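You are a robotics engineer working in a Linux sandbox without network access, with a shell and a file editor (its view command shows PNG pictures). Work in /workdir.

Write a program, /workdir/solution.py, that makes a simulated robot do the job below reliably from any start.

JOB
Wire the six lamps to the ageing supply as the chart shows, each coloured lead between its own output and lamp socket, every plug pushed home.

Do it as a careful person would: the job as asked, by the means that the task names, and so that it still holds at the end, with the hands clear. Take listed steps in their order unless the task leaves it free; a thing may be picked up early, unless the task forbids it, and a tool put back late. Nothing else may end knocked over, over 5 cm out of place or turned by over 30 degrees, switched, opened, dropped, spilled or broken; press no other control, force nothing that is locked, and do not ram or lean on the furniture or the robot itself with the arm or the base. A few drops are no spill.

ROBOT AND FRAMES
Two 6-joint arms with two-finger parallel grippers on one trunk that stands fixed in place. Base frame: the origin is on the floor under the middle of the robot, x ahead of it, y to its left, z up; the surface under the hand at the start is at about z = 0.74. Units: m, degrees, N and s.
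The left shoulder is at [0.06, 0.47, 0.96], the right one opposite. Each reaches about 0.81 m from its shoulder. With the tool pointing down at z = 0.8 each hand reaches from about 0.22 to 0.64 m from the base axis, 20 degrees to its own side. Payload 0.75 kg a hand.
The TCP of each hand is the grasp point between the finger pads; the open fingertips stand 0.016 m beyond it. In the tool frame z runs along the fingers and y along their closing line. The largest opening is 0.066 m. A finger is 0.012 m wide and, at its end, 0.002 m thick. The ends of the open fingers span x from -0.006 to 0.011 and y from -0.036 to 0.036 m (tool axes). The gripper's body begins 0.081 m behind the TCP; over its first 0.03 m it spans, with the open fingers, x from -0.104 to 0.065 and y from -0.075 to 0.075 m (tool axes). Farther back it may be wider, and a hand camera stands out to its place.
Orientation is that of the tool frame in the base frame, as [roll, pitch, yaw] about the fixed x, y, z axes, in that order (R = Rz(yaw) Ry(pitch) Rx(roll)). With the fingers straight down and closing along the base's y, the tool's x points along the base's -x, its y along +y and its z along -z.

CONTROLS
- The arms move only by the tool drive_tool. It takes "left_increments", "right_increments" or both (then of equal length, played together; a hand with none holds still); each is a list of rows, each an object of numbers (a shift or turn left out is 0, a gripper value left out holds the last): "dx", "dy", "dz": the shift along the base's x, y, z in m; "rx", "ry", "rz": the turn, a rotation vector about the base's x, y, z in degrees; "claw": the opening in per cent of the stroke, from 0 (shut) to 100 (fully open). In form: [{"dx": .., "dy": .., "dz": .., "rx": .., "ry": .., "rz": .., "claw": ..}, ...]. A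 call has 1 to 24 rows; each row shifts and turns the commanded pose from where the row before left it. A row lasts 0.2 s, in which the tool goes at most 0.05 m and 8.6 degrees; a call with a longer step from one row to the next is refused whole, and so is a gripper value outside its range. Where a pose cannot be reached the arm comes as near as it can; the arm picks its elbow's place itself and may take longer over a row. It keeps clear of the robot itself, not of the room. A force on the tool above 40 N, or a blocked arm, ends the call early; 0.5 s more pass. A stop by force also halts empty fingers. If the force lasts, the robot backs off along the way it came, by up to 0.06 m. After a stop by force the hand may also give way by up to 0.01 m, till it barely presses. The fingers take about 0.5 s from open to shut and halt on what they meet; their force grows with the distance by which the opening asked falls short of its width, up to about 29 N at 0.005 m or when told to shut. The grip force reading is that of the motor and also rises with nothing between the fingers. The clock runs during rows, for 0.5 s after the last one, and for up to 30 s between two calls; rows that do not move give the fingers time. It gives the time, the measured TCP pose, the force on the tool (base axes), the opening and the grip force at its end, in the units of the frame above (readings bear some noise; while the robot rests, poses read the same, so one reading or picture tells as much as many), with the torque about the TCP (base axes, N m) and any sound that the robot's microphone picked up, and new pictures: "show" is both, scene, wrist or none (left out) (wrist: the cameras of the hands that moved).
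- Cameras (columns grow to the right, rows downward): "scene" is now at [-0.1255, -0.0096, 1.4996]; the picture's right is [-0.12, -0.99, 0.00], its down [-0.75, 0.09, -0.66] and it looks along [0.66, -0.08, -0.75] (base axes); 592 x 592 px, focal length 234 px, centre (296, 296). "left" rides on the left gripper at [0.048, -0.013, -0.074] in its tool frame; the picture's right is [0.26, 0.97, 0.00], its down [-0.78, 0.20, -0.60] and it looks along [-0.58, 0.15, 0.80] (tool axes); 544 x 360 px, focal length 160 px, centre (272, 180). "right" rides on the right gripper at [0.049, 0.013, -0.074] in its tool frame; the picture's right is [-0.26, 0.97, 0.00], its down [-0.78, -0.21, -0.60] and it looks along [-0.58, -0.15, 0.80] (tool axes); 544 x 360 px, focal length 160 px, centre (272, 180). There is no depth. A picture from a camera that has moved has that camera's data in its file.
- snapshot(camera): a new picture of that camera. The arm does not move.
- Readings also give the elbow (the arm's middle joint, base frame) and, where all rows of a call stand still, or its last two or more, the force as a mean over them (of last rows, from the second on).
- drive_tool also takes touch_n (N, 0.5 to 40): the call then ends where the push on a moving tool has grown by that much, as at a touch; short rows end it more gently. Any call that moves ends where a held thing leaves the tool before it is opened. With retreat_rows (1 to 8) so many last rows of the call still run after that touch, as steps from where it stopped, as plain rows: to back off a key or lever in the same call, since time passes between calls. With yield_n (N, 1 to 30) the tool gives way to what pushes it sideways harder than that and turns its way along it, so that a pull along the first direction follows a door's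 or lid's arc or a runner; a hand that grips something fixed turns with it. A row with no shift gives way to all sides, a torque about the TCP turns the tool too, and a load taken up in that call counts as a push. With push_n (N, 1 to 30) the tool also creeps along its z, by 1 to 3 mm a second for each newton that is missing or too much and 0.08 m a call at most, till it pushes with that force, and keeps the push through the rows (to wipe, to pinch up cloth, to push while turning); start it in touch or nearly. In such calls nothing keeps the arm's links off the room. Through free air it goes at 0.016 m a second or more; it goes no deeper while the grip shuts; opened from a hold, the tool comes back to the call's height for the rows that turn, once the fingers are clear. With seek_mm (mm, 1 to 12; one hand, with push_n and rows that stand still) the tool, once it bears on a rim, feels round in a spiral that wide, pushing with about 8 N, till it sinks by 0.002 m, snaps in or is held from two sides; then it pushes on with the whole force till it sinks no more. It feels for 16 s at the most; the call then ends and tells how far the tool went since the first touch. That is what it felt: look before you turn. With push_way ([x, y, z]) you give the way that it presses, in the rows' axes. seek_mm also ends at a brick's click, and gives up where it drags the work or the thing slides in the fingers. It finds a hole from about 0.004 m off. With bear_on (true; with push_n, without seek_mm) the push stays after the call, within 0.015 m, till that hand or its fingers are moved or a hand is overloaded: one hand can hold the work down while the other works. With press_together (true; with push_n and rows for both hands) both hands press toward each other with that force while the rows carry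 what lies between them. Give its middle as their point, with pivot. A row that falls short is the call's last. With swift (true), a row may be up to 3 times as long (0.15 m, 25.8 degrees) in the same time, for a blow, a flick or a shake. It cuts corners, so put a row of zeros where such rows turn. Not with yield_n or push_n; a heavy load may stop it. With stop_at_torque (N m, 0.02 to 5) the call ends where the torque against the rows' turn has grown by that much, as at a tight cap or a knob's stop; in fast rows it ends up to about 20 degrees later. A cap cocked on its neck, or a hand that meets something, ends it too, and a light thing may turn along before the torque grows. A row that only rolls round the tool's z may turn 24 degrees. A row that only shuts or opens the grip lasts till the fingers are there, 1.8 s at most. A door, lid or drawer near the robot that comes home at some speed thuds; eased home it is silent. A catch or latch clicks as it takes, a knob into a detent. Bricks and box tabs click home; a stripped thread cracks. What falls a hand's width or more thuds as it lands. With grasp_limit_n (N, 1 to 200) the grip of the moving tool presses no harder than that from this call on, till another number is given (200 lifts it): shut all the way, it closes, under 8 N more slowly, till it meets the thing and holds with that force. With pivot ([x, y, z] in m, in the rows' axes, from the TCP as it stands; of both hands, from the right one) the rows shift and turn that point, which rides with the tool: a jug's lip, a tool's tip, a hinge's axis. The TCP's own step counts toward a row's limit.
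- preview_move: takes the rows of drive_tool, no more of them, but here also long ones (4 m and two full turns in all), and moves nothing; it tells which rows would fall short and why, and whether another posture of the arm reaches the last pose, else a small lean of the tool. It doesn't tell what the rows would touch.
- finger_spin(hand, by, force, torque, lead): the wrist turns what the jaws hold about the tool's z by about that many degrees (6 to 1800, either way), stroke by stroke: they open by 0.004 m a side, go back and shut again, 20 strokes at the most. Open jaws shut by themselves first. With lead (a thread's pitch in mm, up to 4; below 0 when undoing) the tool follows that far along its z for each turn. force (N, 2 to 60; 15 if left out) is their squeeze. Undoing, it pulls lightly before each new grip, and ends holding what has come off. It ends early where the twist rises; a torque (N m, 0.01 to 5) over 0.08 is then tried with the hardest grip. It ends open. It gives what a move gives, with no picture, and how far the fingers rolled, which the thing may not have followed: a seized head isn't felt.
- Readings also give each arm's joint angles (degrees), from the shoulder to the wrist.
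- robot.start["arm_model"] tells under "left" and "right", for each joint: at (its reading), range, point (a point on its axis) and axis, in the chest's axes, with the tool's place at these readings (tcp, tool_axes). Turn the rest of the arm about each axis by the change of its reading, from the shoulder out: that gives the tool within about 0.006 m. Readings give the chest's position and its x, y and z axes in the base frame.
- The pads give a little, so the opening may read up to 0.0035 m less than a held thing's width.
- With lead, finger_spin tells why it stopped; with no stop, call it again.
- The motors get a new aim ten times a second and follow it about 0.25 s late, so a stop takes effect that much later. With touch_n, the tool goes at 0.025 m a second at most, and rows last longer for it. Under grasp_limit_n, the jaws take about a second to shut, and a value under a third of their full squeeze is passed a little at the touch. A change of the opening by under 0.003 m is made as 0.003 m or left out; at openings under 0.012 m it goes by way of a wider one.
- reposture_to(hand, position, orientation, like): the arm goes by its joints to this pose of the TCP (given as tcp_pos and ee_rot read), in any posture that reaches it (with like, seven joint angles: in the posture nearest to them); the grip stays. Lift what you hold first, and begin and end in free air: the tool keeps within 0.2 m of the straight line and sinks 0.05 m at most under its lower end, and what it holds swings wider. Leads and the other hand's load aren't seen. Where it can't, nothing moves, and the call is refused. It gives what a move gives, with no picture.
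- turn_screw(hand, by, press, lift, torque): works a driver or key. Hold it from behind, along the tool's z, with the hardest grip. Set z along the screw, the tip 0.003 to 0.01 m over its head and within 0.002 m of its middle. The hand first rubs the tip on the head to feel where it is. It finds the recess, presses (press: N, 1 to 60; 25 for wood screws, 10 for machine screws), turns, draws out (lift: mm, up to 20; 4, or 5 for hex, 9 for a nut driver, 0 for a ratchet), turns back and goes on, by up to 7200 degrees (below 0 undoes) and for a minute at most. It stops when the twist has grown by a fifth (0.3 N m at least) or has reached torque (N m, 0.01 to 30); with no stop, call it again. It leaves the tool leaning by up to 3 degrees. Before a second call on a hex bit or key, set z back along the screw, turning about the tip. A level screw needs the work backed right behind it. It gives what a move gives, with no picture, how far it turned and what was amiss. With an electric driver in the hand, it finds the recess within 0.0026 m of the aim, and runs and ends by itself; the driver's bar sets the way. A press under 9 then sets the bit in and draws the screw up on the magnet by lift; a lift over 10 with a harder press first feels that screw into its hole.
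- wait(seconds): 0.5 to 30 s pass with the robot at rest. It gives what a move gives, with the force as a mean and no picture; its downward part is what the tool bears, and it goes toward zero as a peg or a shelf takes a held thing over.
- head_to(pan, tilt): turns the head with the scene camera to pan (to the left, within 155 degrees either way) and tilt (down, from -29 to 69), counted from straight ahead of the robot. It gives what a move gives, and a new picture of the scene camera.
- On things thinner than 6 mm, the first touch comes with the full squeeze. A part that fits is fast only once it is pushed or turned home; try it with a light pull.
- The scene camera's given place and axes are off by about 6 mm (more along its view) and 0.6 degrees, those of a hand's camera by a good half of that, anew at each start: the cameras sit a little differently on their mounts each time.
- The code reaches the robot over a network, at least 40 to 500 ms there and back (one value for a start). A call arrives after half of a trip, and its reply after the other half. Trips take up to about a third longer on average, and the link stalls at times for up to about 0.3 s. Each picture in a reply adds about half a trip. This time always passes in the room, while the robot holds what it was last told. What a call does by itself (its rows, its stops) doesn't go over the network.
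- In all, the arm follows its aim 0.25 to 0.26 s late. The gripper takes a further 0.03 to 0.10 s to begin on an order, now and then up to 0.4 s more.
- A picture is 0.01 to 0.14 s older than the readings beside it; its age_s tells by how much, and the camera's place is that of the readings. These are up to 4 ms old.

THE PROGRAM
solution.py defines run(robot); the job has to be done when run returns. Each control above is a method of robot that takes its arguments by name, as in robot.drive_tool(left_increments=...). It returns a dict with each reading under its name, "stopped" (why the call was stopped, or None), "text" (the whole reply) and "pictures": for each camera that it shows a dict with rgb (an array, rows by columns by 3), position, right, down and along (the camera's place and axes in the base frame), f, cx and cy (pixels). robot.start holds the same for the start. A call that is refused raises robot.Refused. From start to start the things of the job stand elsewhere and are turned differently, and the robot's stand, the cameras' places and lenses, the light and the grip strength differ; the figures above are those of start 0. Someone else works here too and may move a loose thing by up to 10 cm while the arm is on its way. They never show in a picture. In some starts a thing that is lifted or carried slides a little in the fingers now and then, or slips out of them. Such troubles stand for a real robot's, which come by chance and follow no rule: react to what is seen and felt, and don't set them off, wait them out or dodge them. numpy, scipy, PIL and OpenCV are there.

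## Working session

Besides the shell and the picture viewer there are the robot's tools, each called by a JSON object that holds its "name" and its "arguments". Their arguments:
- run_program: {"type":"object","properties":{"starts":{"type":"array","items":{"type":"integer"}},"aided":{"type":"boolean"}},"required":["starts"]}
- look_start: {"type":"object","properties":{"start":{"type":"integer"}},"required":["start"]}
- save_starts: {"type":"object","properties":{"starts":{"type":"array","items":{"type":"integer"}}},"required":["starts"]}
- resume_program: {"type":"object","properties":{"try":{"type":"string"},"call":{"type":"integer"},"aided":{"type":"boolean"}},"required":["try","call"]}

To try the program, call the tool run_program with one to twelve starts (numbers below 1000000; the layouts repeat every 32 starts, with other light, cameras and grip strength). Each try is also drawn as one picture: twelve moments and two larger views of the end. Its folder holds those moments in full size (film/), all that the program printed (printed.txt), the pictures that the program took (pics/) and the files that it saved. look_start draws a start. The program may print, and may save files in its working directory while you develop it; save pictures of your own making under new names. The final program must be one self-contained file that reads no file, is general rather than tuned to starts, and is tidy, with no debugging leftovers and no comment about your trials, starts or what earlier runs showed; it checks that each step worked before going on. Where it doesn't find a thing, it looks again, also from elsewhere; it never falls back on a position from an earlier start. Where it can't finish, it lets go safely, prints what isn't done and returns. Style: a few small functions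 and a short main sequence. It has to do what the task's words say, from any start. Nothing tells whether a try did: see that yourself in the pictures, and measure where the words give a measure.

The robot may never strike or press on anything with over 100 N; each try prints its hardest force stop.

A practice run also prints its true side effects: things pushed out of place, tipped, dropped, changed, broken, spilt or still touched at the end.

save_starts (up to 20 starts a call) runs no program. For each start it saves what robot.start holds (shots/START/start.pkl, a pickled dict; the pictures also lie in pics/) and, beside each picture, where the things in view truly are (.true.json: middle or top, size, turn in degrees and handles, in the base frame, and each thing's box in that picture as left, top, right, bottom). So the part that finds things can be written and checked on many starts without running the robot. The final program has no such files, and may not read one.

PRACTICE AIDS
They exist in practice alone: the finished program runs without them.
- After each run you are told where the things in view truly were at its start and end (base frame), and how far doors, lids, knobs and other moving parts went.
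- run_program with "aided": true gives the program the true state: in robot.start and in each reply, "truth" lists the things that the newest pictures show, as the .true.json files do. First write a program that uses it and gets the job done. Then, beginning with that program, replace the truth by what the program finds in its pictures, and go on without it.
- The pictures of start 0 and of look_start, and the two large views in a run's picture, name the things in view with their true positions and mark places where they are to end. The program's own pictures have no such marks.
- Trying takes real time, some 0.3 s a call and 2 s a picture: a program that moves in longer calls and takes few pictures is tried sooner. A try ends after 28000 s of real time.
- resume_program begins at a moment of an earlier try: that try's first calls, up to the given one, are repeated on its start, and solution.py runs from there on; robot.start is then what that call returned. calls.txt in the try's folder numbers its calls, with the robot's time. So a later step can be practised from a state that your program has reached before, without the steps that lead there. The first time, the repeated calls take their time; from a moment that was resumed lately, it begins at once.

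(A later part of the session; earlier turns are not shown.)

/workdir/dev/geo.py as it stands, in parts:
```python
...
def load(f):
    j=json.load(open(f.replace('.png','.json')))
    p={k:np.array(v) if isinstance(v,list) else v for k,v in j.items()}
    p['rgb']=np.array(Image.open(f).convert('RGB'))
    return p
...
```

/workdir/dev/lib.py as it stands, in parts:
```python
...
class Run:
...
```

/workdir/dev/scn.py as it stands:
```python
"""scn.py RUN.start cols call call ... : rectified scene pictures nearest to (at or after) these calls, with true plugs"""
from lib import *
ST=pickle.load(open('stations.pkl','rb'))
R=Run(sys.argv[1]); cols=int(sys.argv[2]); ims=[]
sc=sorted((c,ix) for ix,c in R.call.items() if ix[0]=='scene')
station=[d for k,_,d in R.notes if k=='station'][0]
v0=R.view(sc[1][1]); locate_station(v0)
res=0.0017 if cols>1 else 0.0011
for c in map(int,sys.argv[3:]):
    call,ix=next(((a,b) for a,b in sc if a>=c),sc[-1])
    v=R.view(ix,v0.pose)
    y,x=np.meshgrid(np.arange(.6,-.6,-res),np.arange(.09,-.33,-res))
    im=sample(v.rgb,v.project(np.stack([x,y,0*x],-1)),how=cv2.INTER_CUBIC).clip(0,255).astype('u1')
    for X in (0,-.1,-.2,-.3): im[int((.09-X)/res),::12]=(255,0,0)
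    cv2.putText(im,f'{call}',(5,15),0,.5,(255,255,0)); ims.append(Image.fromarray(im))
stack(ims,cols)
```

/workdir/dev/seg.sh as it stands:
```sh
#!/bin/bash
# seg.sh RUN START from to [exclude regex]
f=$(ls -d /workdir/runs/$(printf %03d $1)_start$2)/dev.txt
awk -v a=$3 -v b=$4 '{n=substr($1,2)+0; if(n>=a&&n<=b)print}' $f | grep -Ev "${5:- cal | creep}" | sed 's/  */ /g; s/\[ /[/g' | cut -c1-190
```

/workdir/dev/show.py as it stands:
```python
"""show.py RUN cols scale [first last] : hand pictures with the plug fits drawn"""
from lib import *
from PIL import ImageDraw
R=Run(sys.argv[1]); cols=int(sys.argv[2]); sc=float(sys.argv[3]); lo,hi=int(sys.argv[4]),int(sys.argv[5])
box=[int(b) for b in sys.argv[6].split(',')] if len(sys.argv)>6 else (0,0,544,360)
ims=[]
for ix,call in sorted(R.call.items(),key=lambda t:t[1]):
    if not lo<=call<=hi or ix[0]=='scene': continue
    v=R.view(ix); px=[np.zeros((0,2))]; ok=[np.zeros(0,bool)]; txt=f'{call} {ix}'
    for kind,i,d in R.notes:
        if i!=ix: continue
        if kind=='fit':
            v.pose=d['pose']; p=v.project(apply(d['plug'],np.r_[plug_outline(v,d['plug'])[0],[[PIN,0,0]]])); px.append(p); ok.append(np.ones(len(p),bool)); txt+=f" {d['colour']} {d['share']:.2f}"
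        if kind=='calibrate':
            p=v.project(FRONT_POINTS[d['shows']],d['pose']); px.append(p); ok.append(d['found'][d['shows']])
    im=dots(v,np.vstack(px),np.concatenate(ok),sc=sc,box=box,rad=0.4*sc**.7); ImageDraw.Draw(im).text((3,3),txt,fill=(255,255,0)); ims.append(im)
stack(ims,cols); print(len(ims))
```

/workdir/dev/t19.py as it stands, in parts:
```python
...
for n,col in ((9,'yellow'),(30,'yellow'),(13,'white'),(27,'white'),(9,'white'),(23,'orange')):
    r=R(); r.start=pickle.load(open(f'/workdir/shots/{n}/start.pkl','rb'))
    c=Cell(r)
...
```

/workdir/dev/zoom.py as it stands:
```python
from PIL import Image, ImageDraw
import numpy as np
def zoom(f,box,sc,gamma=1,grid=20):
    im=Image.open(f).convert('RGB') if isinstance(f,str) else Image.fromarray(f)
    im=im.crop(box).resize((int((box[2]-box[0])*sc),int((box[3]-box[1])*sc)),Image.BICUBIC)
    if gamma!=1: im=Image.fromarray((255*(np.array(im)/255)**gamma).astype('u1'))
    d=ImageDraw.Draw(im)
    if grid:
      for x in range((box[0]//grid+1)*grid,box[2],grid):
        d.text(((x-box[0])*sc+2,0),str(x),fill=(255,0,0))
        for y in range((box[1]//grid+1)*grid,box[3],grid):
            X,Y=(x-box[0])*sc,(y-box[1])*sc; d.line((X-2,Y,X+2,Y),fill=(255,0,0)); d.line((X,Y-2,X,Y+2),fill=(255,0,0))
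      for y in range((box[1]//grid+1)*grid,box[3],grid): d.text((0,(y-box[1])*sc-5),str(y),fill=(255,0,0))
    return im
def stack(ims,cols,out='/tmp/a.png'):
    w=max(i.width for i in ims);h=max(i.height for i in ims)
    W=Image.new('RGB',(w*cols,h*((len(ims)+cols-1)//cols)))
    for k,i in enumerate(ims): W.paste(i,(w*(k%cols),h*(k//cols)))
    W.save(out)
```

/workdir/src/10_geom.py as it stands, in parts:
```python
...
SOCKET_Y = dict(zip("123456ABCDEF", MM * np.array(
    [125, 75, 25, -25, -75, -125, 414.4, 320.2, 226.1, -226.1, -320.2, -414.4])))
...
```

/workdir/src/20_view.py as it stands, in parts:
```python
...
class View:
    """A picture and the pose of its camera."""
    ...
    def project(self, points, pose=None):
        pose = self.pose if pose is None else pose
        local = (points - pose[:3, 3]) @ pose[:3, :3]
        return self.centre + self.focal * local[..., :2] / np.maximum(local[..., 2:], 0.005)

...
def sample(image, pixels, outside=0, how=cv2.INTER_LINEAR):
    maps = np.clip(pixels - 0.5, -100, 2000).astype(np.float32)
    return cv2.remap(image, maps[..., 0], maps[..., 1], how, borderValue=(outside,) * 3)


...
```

View /tmp/a.png

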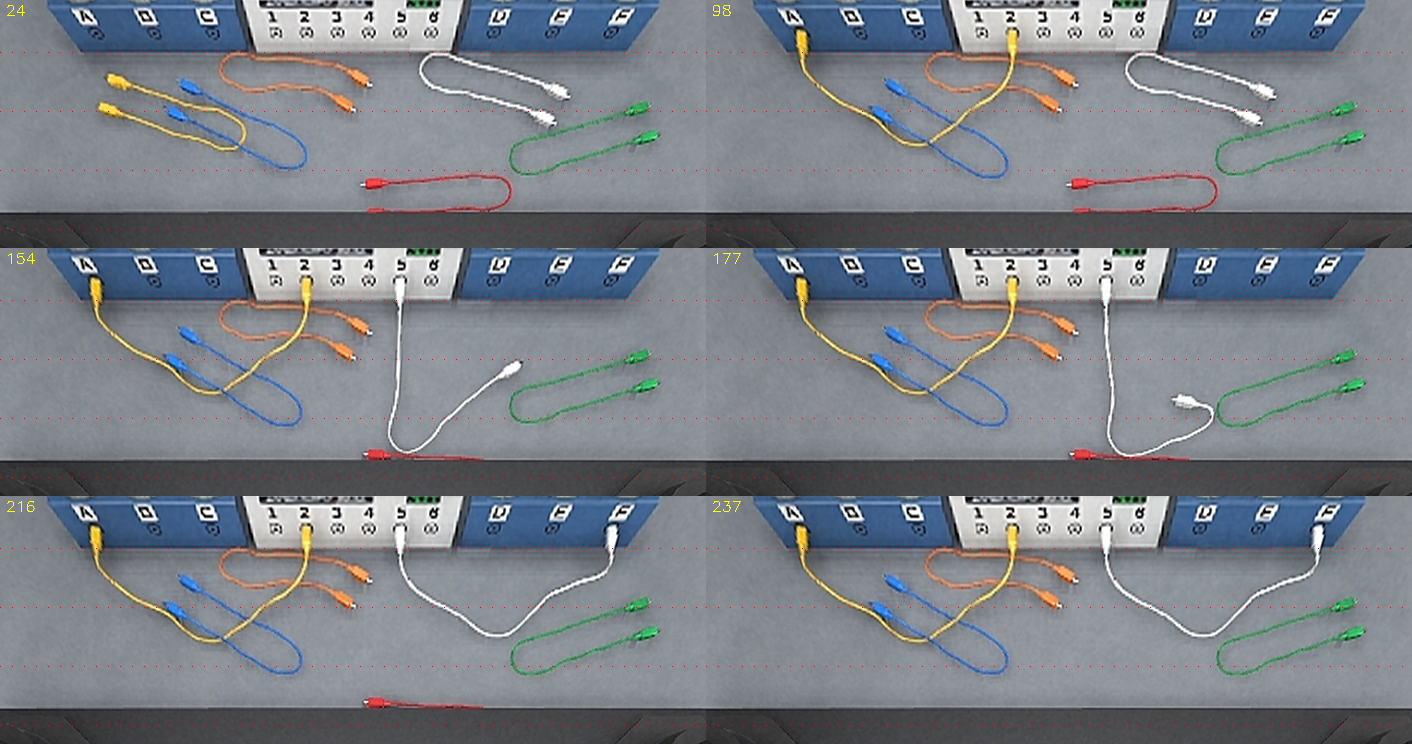

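```bash
cd /workdir && dev/seg.sh 18 29 338 412 ' cal | creep'; echo; dev/seg.sh 18 23 462 497 ' cal | creep'; echo;  dev/seg.sh 18 13 440 474 ' cal | creep'; echo; dev/seg.sh 18 29 725 748 ' cal | creep'
```

```text
[338] seated B [-1.3 -0. 0. 30.8 0. -0.1] 0.69
[338] ===== orange 6 0 0
[340] found orange 0.97[-69 -87 -60] 0.84[-87 -45 -15] 0.61[-88 145 142] 0.49[-148 -24 165]
[340] pick left (0, 27, 0) True [-69.5 -87.3 6.5 0. 0. -60. ]
[343] sight 0.99[-97.3 -47.6 8.1 1.4 0.4 -30.1] 0.86[-73.2 -85.8 6.2 10.9 1.9 -68.1]
[345] sight 0.87[-74.4 -84.7 7.7 5.7 3.8 -70.2]
[345] high False
[351] closed [1.2 -1.59 2.1 ] 0.012 [-7.4 9.3 5.3]
[353] held [0.4 -0.7 2.4 1.1 4. -1.4] 0.87 at [-75.6 -82.2 46.5 3.7 3.9 -69.2]
[355] held [0.3 -0.6 2.5 1.2 2.8 -1.6] 0.8 at [-80.2 -123.7 66.7 -18.1 -2.8 0.5]
[359] held [0.3 -0.8 2.6 1.7 2.4 -2.1] 0.76 at [-31.6 -126.6 40.4 -19.8 -0.3 -0.3]
[366] push 3 [-9.9 -125.8 41.1 -19.6 -0.4 -0.3] [-13.2 17. 5.3] 
[367] push 3 [-9.1 -126.4 40.8 -19.7 -0.1 -0. ] [-18. 21.9 7.4] 
[368] push 6 [-7.8 -126.1 41.1 -19.6 -0.3 -0.2] [-17.4 14.9 6.5] 
[369] push 6 [-7.6 -126.1 41.1 -19.7 -0.2 -0.2] [-20.8 20.6 7.2] 
[370] push 9 [-6.9 -125.8 40.8 -19.6 -0.1 -0.1] [-23.7 18.3 8.8] 
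[371] TROUBLE stopped in row 2 (left hand): the force on the tool passed its limit at 40 N (the readings are from after the stop); the commanded pose is now the measured one
[374] ===== orange 6 1 1
[376] found orange 1.02[-73 -58 37] 1.01[-63 -134 0] 0.61[-86 145 142] 0.51[-188 -135 -157]
[376] pick right (0, 27, 0) True [-63. -134. 6.5 0. 0. 0. ]
[379] sight 0.93[-68.1 -133.3 7.4 2.1 2.2 0.3] 0.90[-76.8 -61.1 8.8 -0.7 1.5 37.9]
[381] sight 0.94[-69.5 -133.2 7.9 1. 5.2 0.2] 0.91[-76.9 -61.1 8.3 -0.7 1.7 38. ]
[381] high False
[387] closed [-0.27 0.07 -1.78] 0.0118 [1.9 4.2 3.8]
[389] held [-0. 0.9 -4.2 0.4 7.4 -0.2] 0.81 at [-71.3 -134.4 53.3 0. 7.7 -0.3]
[391] held [0.2 1. -3.4 -0.5 4.1 0. ] 0.92 at [-78.8 -121.9 61. -0.6 -3.2 0.6]
[395] held [0.2 0.8 -3.2 -0.6 3.4 -0.2] 0.84 at [-30.9 -125.5 40.7 0.2 -0.6 -0.2]
[402] push 3 [-9.7 -124.3 39.5 0.1 -0.8 -0.2] [-12.5 -11.4 4. ] 
[403] push 3 [-9.4 -124.3 39.5 0.1 -0.8 -0.2] [-15.9 -12.9 5.7] 
[404] push 6 [-8.5 -124.4 39.6 -0.2 -0.7 0.2] [-16.8 -10.7 4.9] 
[405] push 9 [-7.4 -124.2 39.6 -0.2 -0.7 -0. ] [-20. -9. 5.6] 
[406] push 9 [-7.2 -124.2 39.6 -0.2 -0.8 -0.1] [-20.8 -11.2 6.7] 
[407] push 12 [-6.9 -124.1 39.6 -0.4 -0.8 0.2] [-25.4 -11.7 5.6] 
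[408] push 15 [-2.7 -124.1 40.5 -0.5 -1.1 0.2] [-26.1 -10.5 2.6] snap
[409] TROUBLE stopped in row 1 (right hand): the force on the tool passed its limit at 40 N (the readings are from after the stop); the commanded pose is now the measured one
[412] ===== orange 6 2 2

[462] found green 1.00[-212 -417 -90] 0.99[-262 -415 -90] 0.39[-204 -183 90] 0.35[-262 -187 90]
[462] pick right (0, 27, 0) True [-212. -417. 6.5 0. 0. -90. ]
[465] sight 0.94[-215.1 -415.4 6.4 -0.9 -0.8 -92.8]
[467] sight 0.94[-215.3 -416.4 6. -0.7 -1.2 -92.9] 0.93[-264.7 -412.4 7.1 -0.4 2.1 -93.9]
[467] high False
[473] closed [1.9 1.77 -0.04] 0.0118 [0.2 0.5 3.3]
[475] held [-0.9 -0.8 0.5 -0.3 -1.5 0.5] 0.87 at [-216.4 -416.4 57.3 -1.5 -0.4 -92.3]
[477] held [-1. -1.2 0.4 0.1 -2.3 -0.6] 0.87 at [-81.3 20.4 46.4 19.1 0.5 -1.7]
[481] held [-1.1 -0.6 0.4 -0.2 -2.6 0.6] 0.85 at [-30.8 24.8 39.4 19.7 -0.2 1.1]
[488] push 3 [-7.6 23.2 40.2 19.5 -0.6 0.9] [-4.5 -1.8 2.4] 
[489] push 3 [-7.1 24.8 39.4 19.5 -0.7 1.2] [-13.8 -16.9 2.3] 
[490] push 6 [-5.1 24.6 39.3 19. -0.6 1.3] [-17.8 -15.2 0.7] 
[491] push 6 [-3.9 24.7 39.3 19.1 -0.4 1.2] [-20.4 -19.7 3.5] 
[492] push 6 [-3.7 24.7 39.3 19.1 -0.4 1.1] [-20.5 -19.5 3.4] 
[493] push 9 [-2.9 24.5 39. 18.9 -0.3 1.4] [-21.4 -13. 5.5] 
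[494] TROUBLE stopped in row 2 (right hand): the force on the tool passed its limit at 40 N (the readings are from after the stop); the commanded pose is now the measured one
[497] ===== green 3 1 1

[440] push 6 [-6.8 -124.8 40.8 0.6 -0.3 0.9] [-17.3 -6. 6. ] 
[441] push 6 [-6.1 -125. 40.8 0.5 -0.2 1. ] [-20.2 -7.6 6.3] 
[442] push 9 [-5.6 -125.1 40.8 0.4 -0.2 1.3] [-20.7 -5.5 5.9] 
[443] push 12 [-1.4 -125.2 40.6 0.5 -0.8 1.4] [-18.7 -4.1 2.9] snap
[444] push 12 [-1.1 -125. 40.5 0.4 -0.5 1.1] [-28.5 -7.6 6.7] 
[448] seated 6 [-0.9 0.3 0.5 -1. 0.3 0. ] 0.92
[448] ===== orange E 0 0
[450] found orange 1.02[-162 -88 -75] 0.64[-34 346 75] 0.57[-67 85 135] 0.47[-34 36 52]
[450] pick right (0, 27, 0) True [-162.6 -88.6 6.5 0. 0. -75. ]
[453] sight 0.94[-164.2 -89.1 7.2 -0.8 -3. -75.2]
[455] sight 0.91[-164.3 -88.7 7.5 -1. -1.5 -75.3]
[455] high False
[461] closed [-0.11 -0.26 -0.14] 0.0118 [-0.7 -0.4 3.1]
[463] held [1. 0.3 1.8 -0.8 -1.3 0.8] 0.78 at [-163.2 -88.7 55.1 -2.6 -0.2 -74.8]
[465] held [1.1 0.1 1.9 -0.5 -1. -0.3] 0.85 at [-79.2 -287.7 69. -6.8 0.7 0.9]
[469] held [1. -0.3 1.9 0.1 -1.3 -1.2] 0.88 at [-31. -308.7 39.7 -8.7 -1. 2.7]
[470] TROUBLE stopped in row 1 (right hand): the arm was blocked; the commanded pose is now the measured one
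[473] ===== orange E 1 1

[725] held [-1.3 -0.4 -0.5 0.4 0.6 -0.3] 0.91 at [-233.3 -400.7 54.7 0. 0.1 -120.7]
[728] held [-1.5 0.1 -0.7 -0.4 -0.1 0.3] 0.82 at [-77.4 19.8 46.8 18.3 0.3 0.6]
[732] held [-1.5 -0.2 -0.4 0. -1. -0.2] 0.73 at [-30.7 24.7 40.3 20.6 -0.2 -1.1]
[737] push 3 [-8.2 21.3 40.7 20.3 -0.2 -1.6] [-10.9 -13.1 2.4] 
[738] push 3 [-8.2 25.2 39.7 20.3 -0.4 -0.8] [-13. -16.3 1.7] 
[739] push 6 [-7.5 25. 39.8 19.9 -0.3 -0.5] [-17.9 -17.5 1.4] 
[740] push 9 [-5.8 24.9 39.5 19.9 -0.6 -0.4] [-19.6 -14.6 2.4] 
[741] push 9 [-3.9 25.4 39.5 20. -0.7 -0.6] [-23.4 -20.5 2.7] 
[742] push 9 [-3.4 25.5 39.5 20.1 -0.6 -0.8] [-25. -22.1 3.1] 
[743] push 12 [1.3 25.7 39.3 19.6 -0.8 -0.5] [-29.8 -24.2 4.3] snap
[747] seated 3 [0. 0. 0. 0. 0. 0.] 0.0
[747] ===== green D 0 0
```

```bash
cd /workdir/dev && python3 scn.py 18.13 2 20 98 240 410 448 473 530 685
```

```text
(no output)
```

View /tmp/a.png

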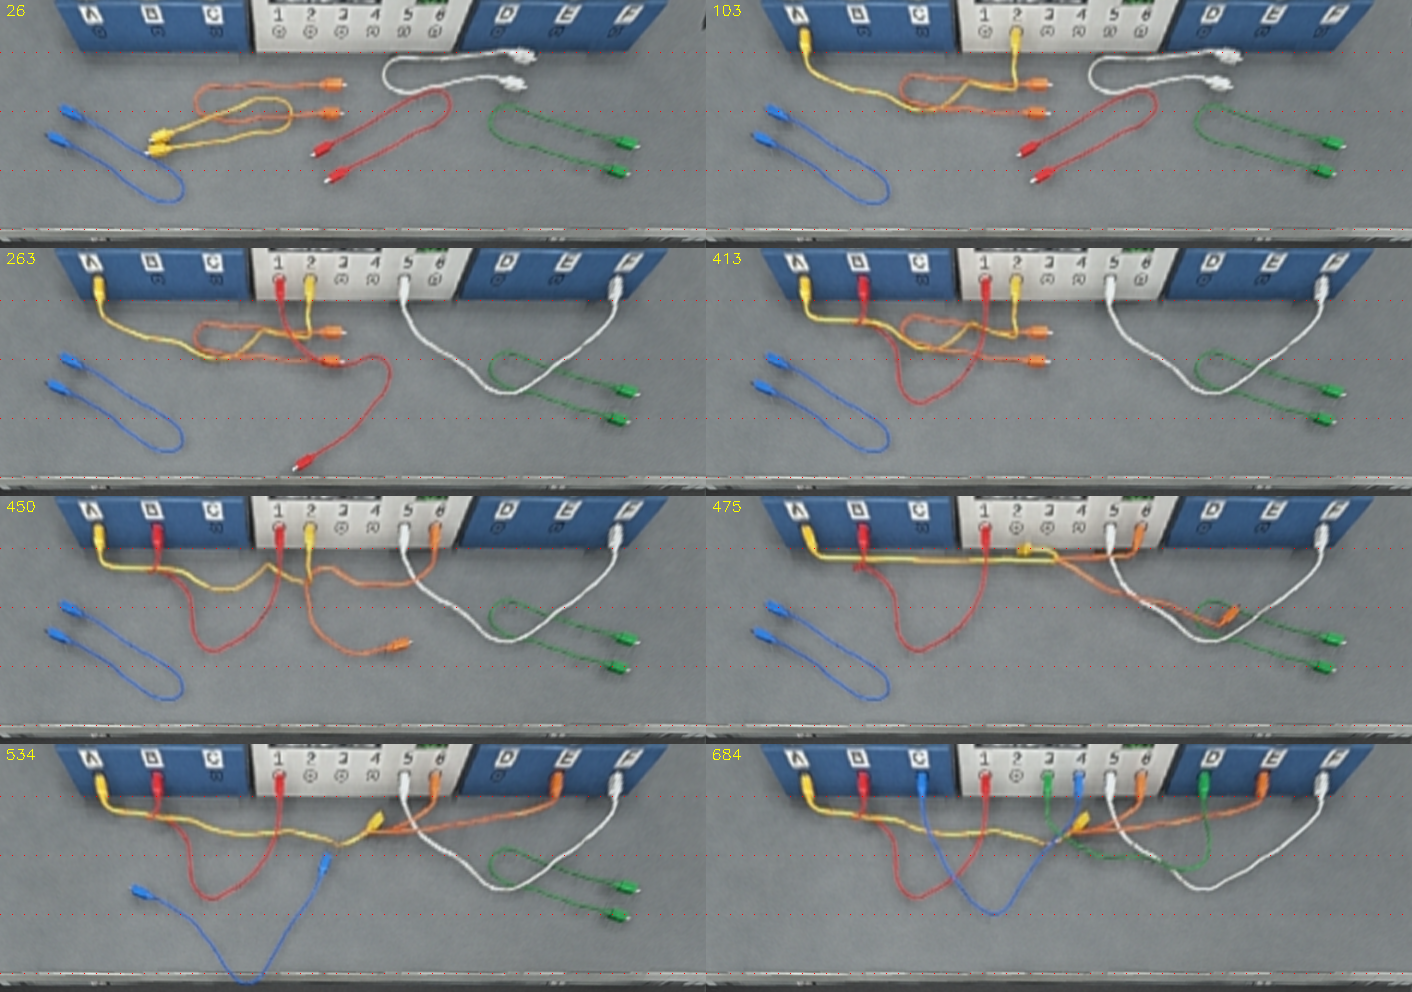

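```bash
cd /workdir/dev && python3 scn.py 18.1 2 20 265 303 && cp /tmp/a.png /tmp/b1.png && python3 scn.py 18.14 2 596 601 && cp /tmp/a.png /tmp/b2.png && python3 scn.py 18.23 2 20 300 330 830 && cp /tmp/a.png /tmp/b3.png && python3 -c "
from PIL import Image
ims=[Image.open(f'/tmp/b{i}.png') for i in (1,2,3)]
W=Image.new('RGB',(ims[0].width,sum(i.height for i in ims)));y=0
for i in ims: W.paste(i,(0,y)); y+=i.height
W.save('/tmp/a.png')"
```

```text
(no output)
```

View /tmp/a.png

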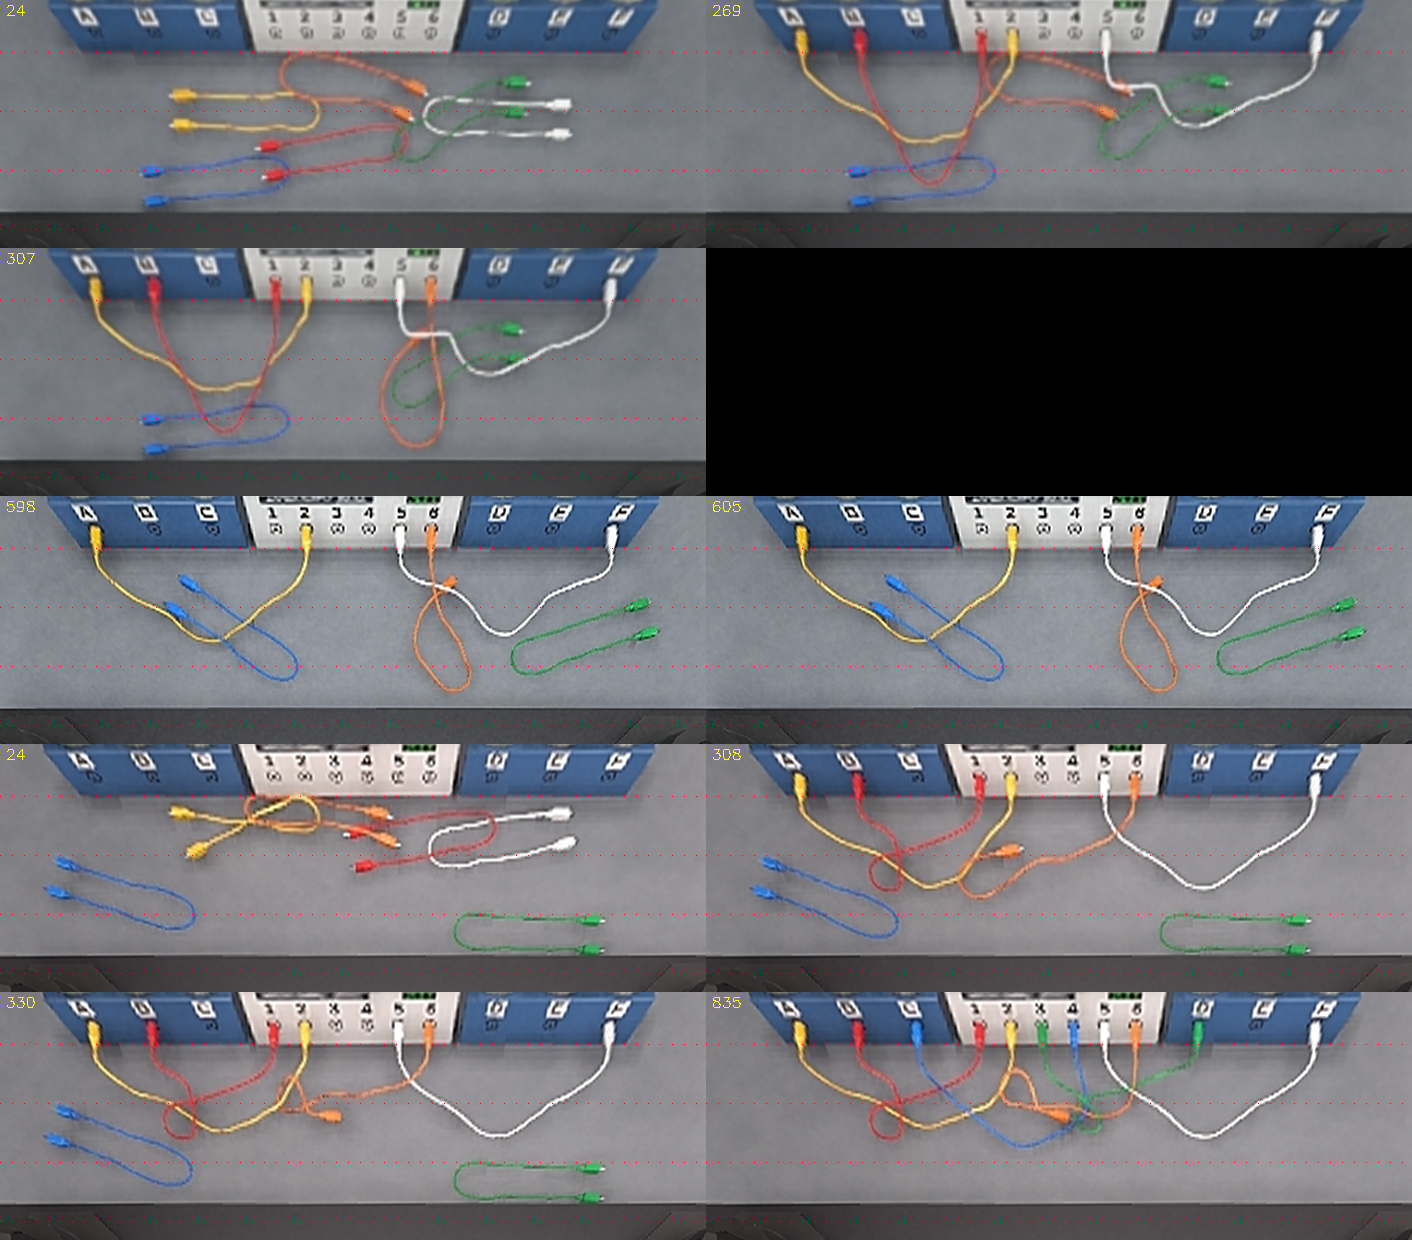

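```bash
cd /workdir/dev && cat > t20.py <<'EOF'
from lib import *
ST=pickle.load(open('stations.pkl','rb')); ims=[]
res=.0023
for n in map(int,sys.argv[1:]):
    st=pickle.load(open(f'/workdir/shots/{n}/start.pkl','rb'))
    v=View(st['pictures']['scene'],ST[n][1])
    y,x=np.meshgrid(np.arange(.6,-.6,-res),np.arange(.02,-.32,-res))
    im=sample(v.rgb,v.project(np.stack([x,y,0*x],-1)),how=cv2.INTER_CUBIC).clip(0,255).astype('u1')
    cv2.putText(im,f'{n}',(5,15),0,.5,(255,255,0)); ims.append(Image.fromarray(im))
stack(ims,3)
EOF
python3 t20.py $(seq 0 31)
```

```text
(no output)
```

View /tmp/a.png

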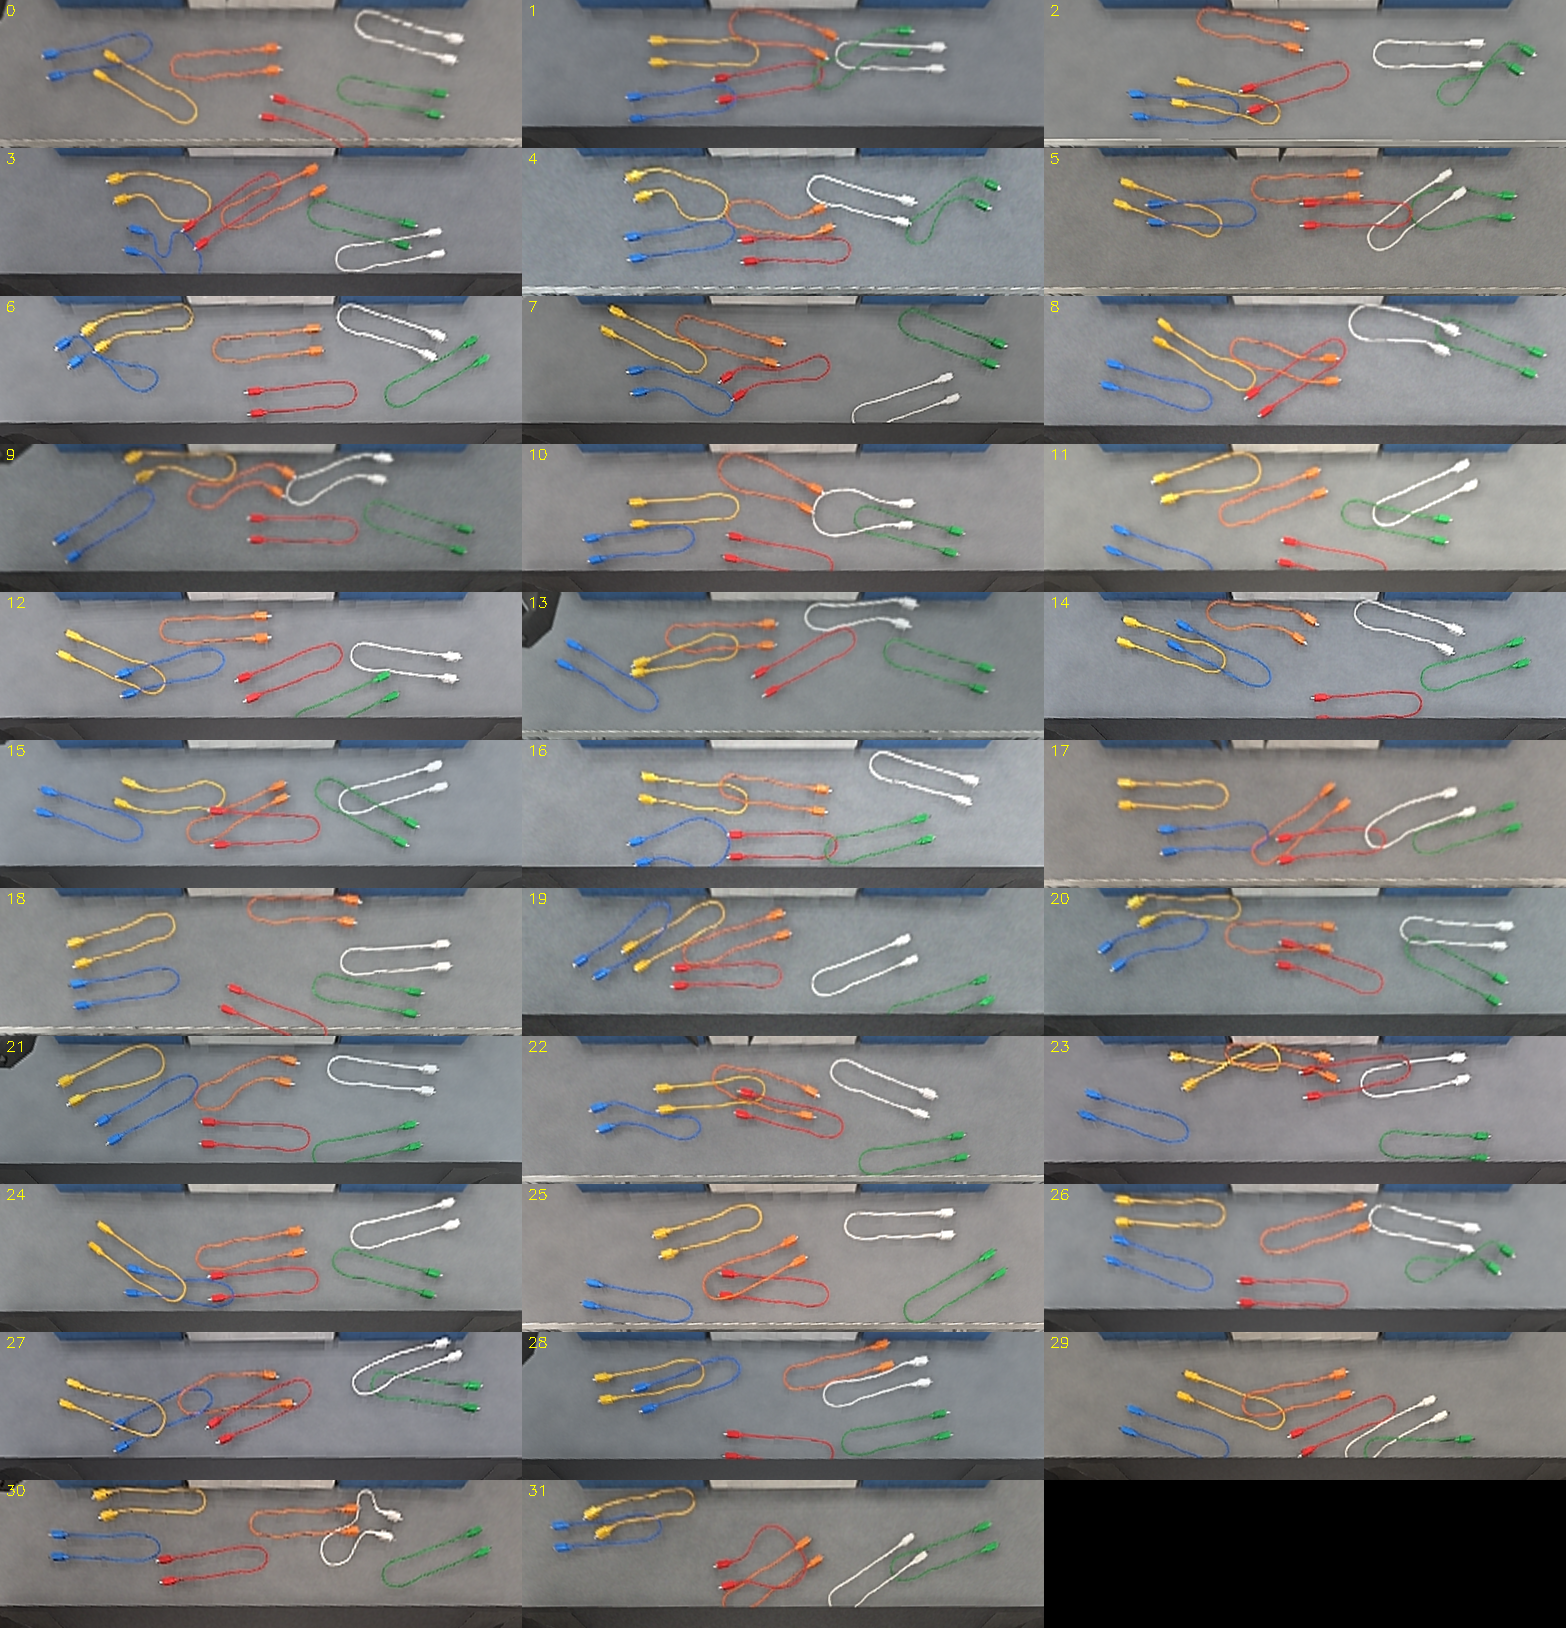

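```bash
cd /workdir/dev && cat > t21.py <<'EOF'
from lib import *
TS={1:(.49,0),3:(.49,0),14:(.49,0),30:(.49,0),13:(.54,-.1),23:(.49,.05),29:(.49,.05)}
for st in (1,13,14,23,29,30):
    R=Run(f'18.{st}'); X,Y=TS[st]; out=[]
    for s,y in SOCKET_Y.items():
        seq=[]
        for i,(n,kw,r) in enumerate(R.log):
            for t in r.get('truth') or []:
                if t['name'].endswith('plug') and abs(t['centre'][1]-Y-y)<.004 and t['centre'][0]>X-.013 and abs(t['centre'][2]-.78)<.004:
                    v=round((t['centre'][0]-X)*1000)
                    if not seq or seq[-1]!=v: seq.append(v)
        out.append(f'{s}:'+','.join(map(str,seq)))
    print(st,' '.join(out))
R=Run('18.29')
for i in range(741,748):
    n,kw,r=R.log[i]; print(i,n,r.get('heard'),r['right_tcp_pos'],r['right_ee_rot'],r['right_contact_force'],r['right_grip_width'],[{k:round(v,4) for k,v in w.items()} for w in kw.get('right_increments',[])][:1],[ (t['centre'],t['yaw'],t['tilt']) for t in r.get('truth') or [] if t['name']=='green plug'])
EOF
python3 t21.py; python3 show.py 18.29 2 1.4 728 748
```

```text
1 1:-10,-9,-10 2:-9 3:-9,-10 4:-9,-10 5:-12,-9 6:-11,-9 A:-10,-9 B:-10,-9 C:-9 D:-10,-9,-10 E:-10,-9 F:-10
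13 1:-10,-9,-10 2:-9,-10 3:-9 4:-9 5:-10 6: A:-9 B:-10,-9 C:-9 D:-9 E:-10,-9,-10 F:-12,-10,-9
14 1: 2:-9 3:-9,-10 4:-9,-10 5:-10,-9 6:-11,-10,-9,-10 A:-10,-9,-10 B: C:-9 D:-10,-9 E:-10,-9 F:-11,-9
23 1:-10 2:-10,-9 3:-9,-10 4:-9,-10 5:-10,-9 6:-10 A:-10,-9,-10 B:-10 C:-9 D:-10 E: F:-10,-9
29 1:-10 2:-9 3:-9 4:-11,-9 5:-9 6:-10 A:-9 B:-12,-11,-10,-9 C:-9 D:-9 E: F:-9
30 1:-10,-9,-10 2:-10 3:-9,-10 4:-10,-9,-10 5:-9,-10 6:-9,-10 A:-12,-9 B:-11,-9 C:-10,-9 D:-9 E:-10 F:-10,-9
741 drive_tool None [0.4689, 0.0739, 0.7903] [161.7, 27.9, 174.9] [-23.4, -20.5, 2.7] 0.0118 [{'dx': 0.0017, 'dy': -0.0, 'dz': -0.0, 'rx': -0.0065, 'ry': 0.0059, 'rz': -0.0136}] [([0.476, 0.075, 0.78], -87.0, 89)]
742 drive_tool None [0.4694, 0.074, 0.7903] [161.7, 27.8, 174.7] [-25.0, -22.1, 3.1] 0.0118 [{'dx': 0.0019, 'dy': -0.0, 'dz': -0.0, 'rx': -0.0074, 'ry': 0.0068, 'rz': -0.0161}] [([0.476, 0.075, 0.78], -87.0, 89)]
743 drive_tool snap [0.4742, 0.0742, 0.7901] [162.2, 28.0, 175.1] [-29.8, -24.2, 4.3] 0.0118 [{'dx': 0.0085, 'dy': -0.0057, 'dz': 0.001, 'rx': -0.0671, 'ry': -0.3181, 'rz': -0.6844}] [([0.481, 0.075, 0.78], -87.0, 89)]
744 drive_tool None [0.4702, 0.0726, 0.7899] [160.9, 28.1, 175.1] [18.4, 27.8, -5.0] 0.0118 [{'dx': -0.0119, 'dy': 0.0068, 'dz': -0.0013, 'rx': 0.0623, 'ry': 0.437, 'rz': 0.915}] [([0.477, 0.075, 0.78], -88.0, 89)]
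745 drive_tool pop [0.4638, 0.071, 0.7878] [161.6, 26.9, 174.5] [-1.0, -2.1, 0.5] 0.0237 [{'claw': 36.3636}] [([0.447, 0.07, 0.749], 97.0, 84)]
746 drive_tool None [0.4566, 0.0663, 0.8187] [162.2, 26.9, 174.4] [2.5, 4.0, -7.0] 0.0237 [{'dx': -0.0007, 'dy': -0.0002, 'dz': 0.0164, 'rx': 0.9165, 'ry': -0.8191, 'rz': -0.0638}] [([0.447, 0.07, 0.749], 97.0, 84)]
3Traceback (most recent call last):
  File "/workdir/dev/t21.py", line 16, in <module>
    n,kw,r=R.log[i]; print(i,n,r.get('heard'),r['right_tcp_pos'],r['right_ee_rot'],r['right_contact_force'],r['right_grip_width'],[{k:round(v,4) for k,v in w.items()} for w in kw.get('right_increments',[])][:1],[ (t['centre'],t['yaw'],t['tilt']) for t in r.get('truth') or [] if t['name']=='green plug'])
                                              ~^^^^^^^^^^^^^^^^^
KeyError: 'right_tcp_pos'
```

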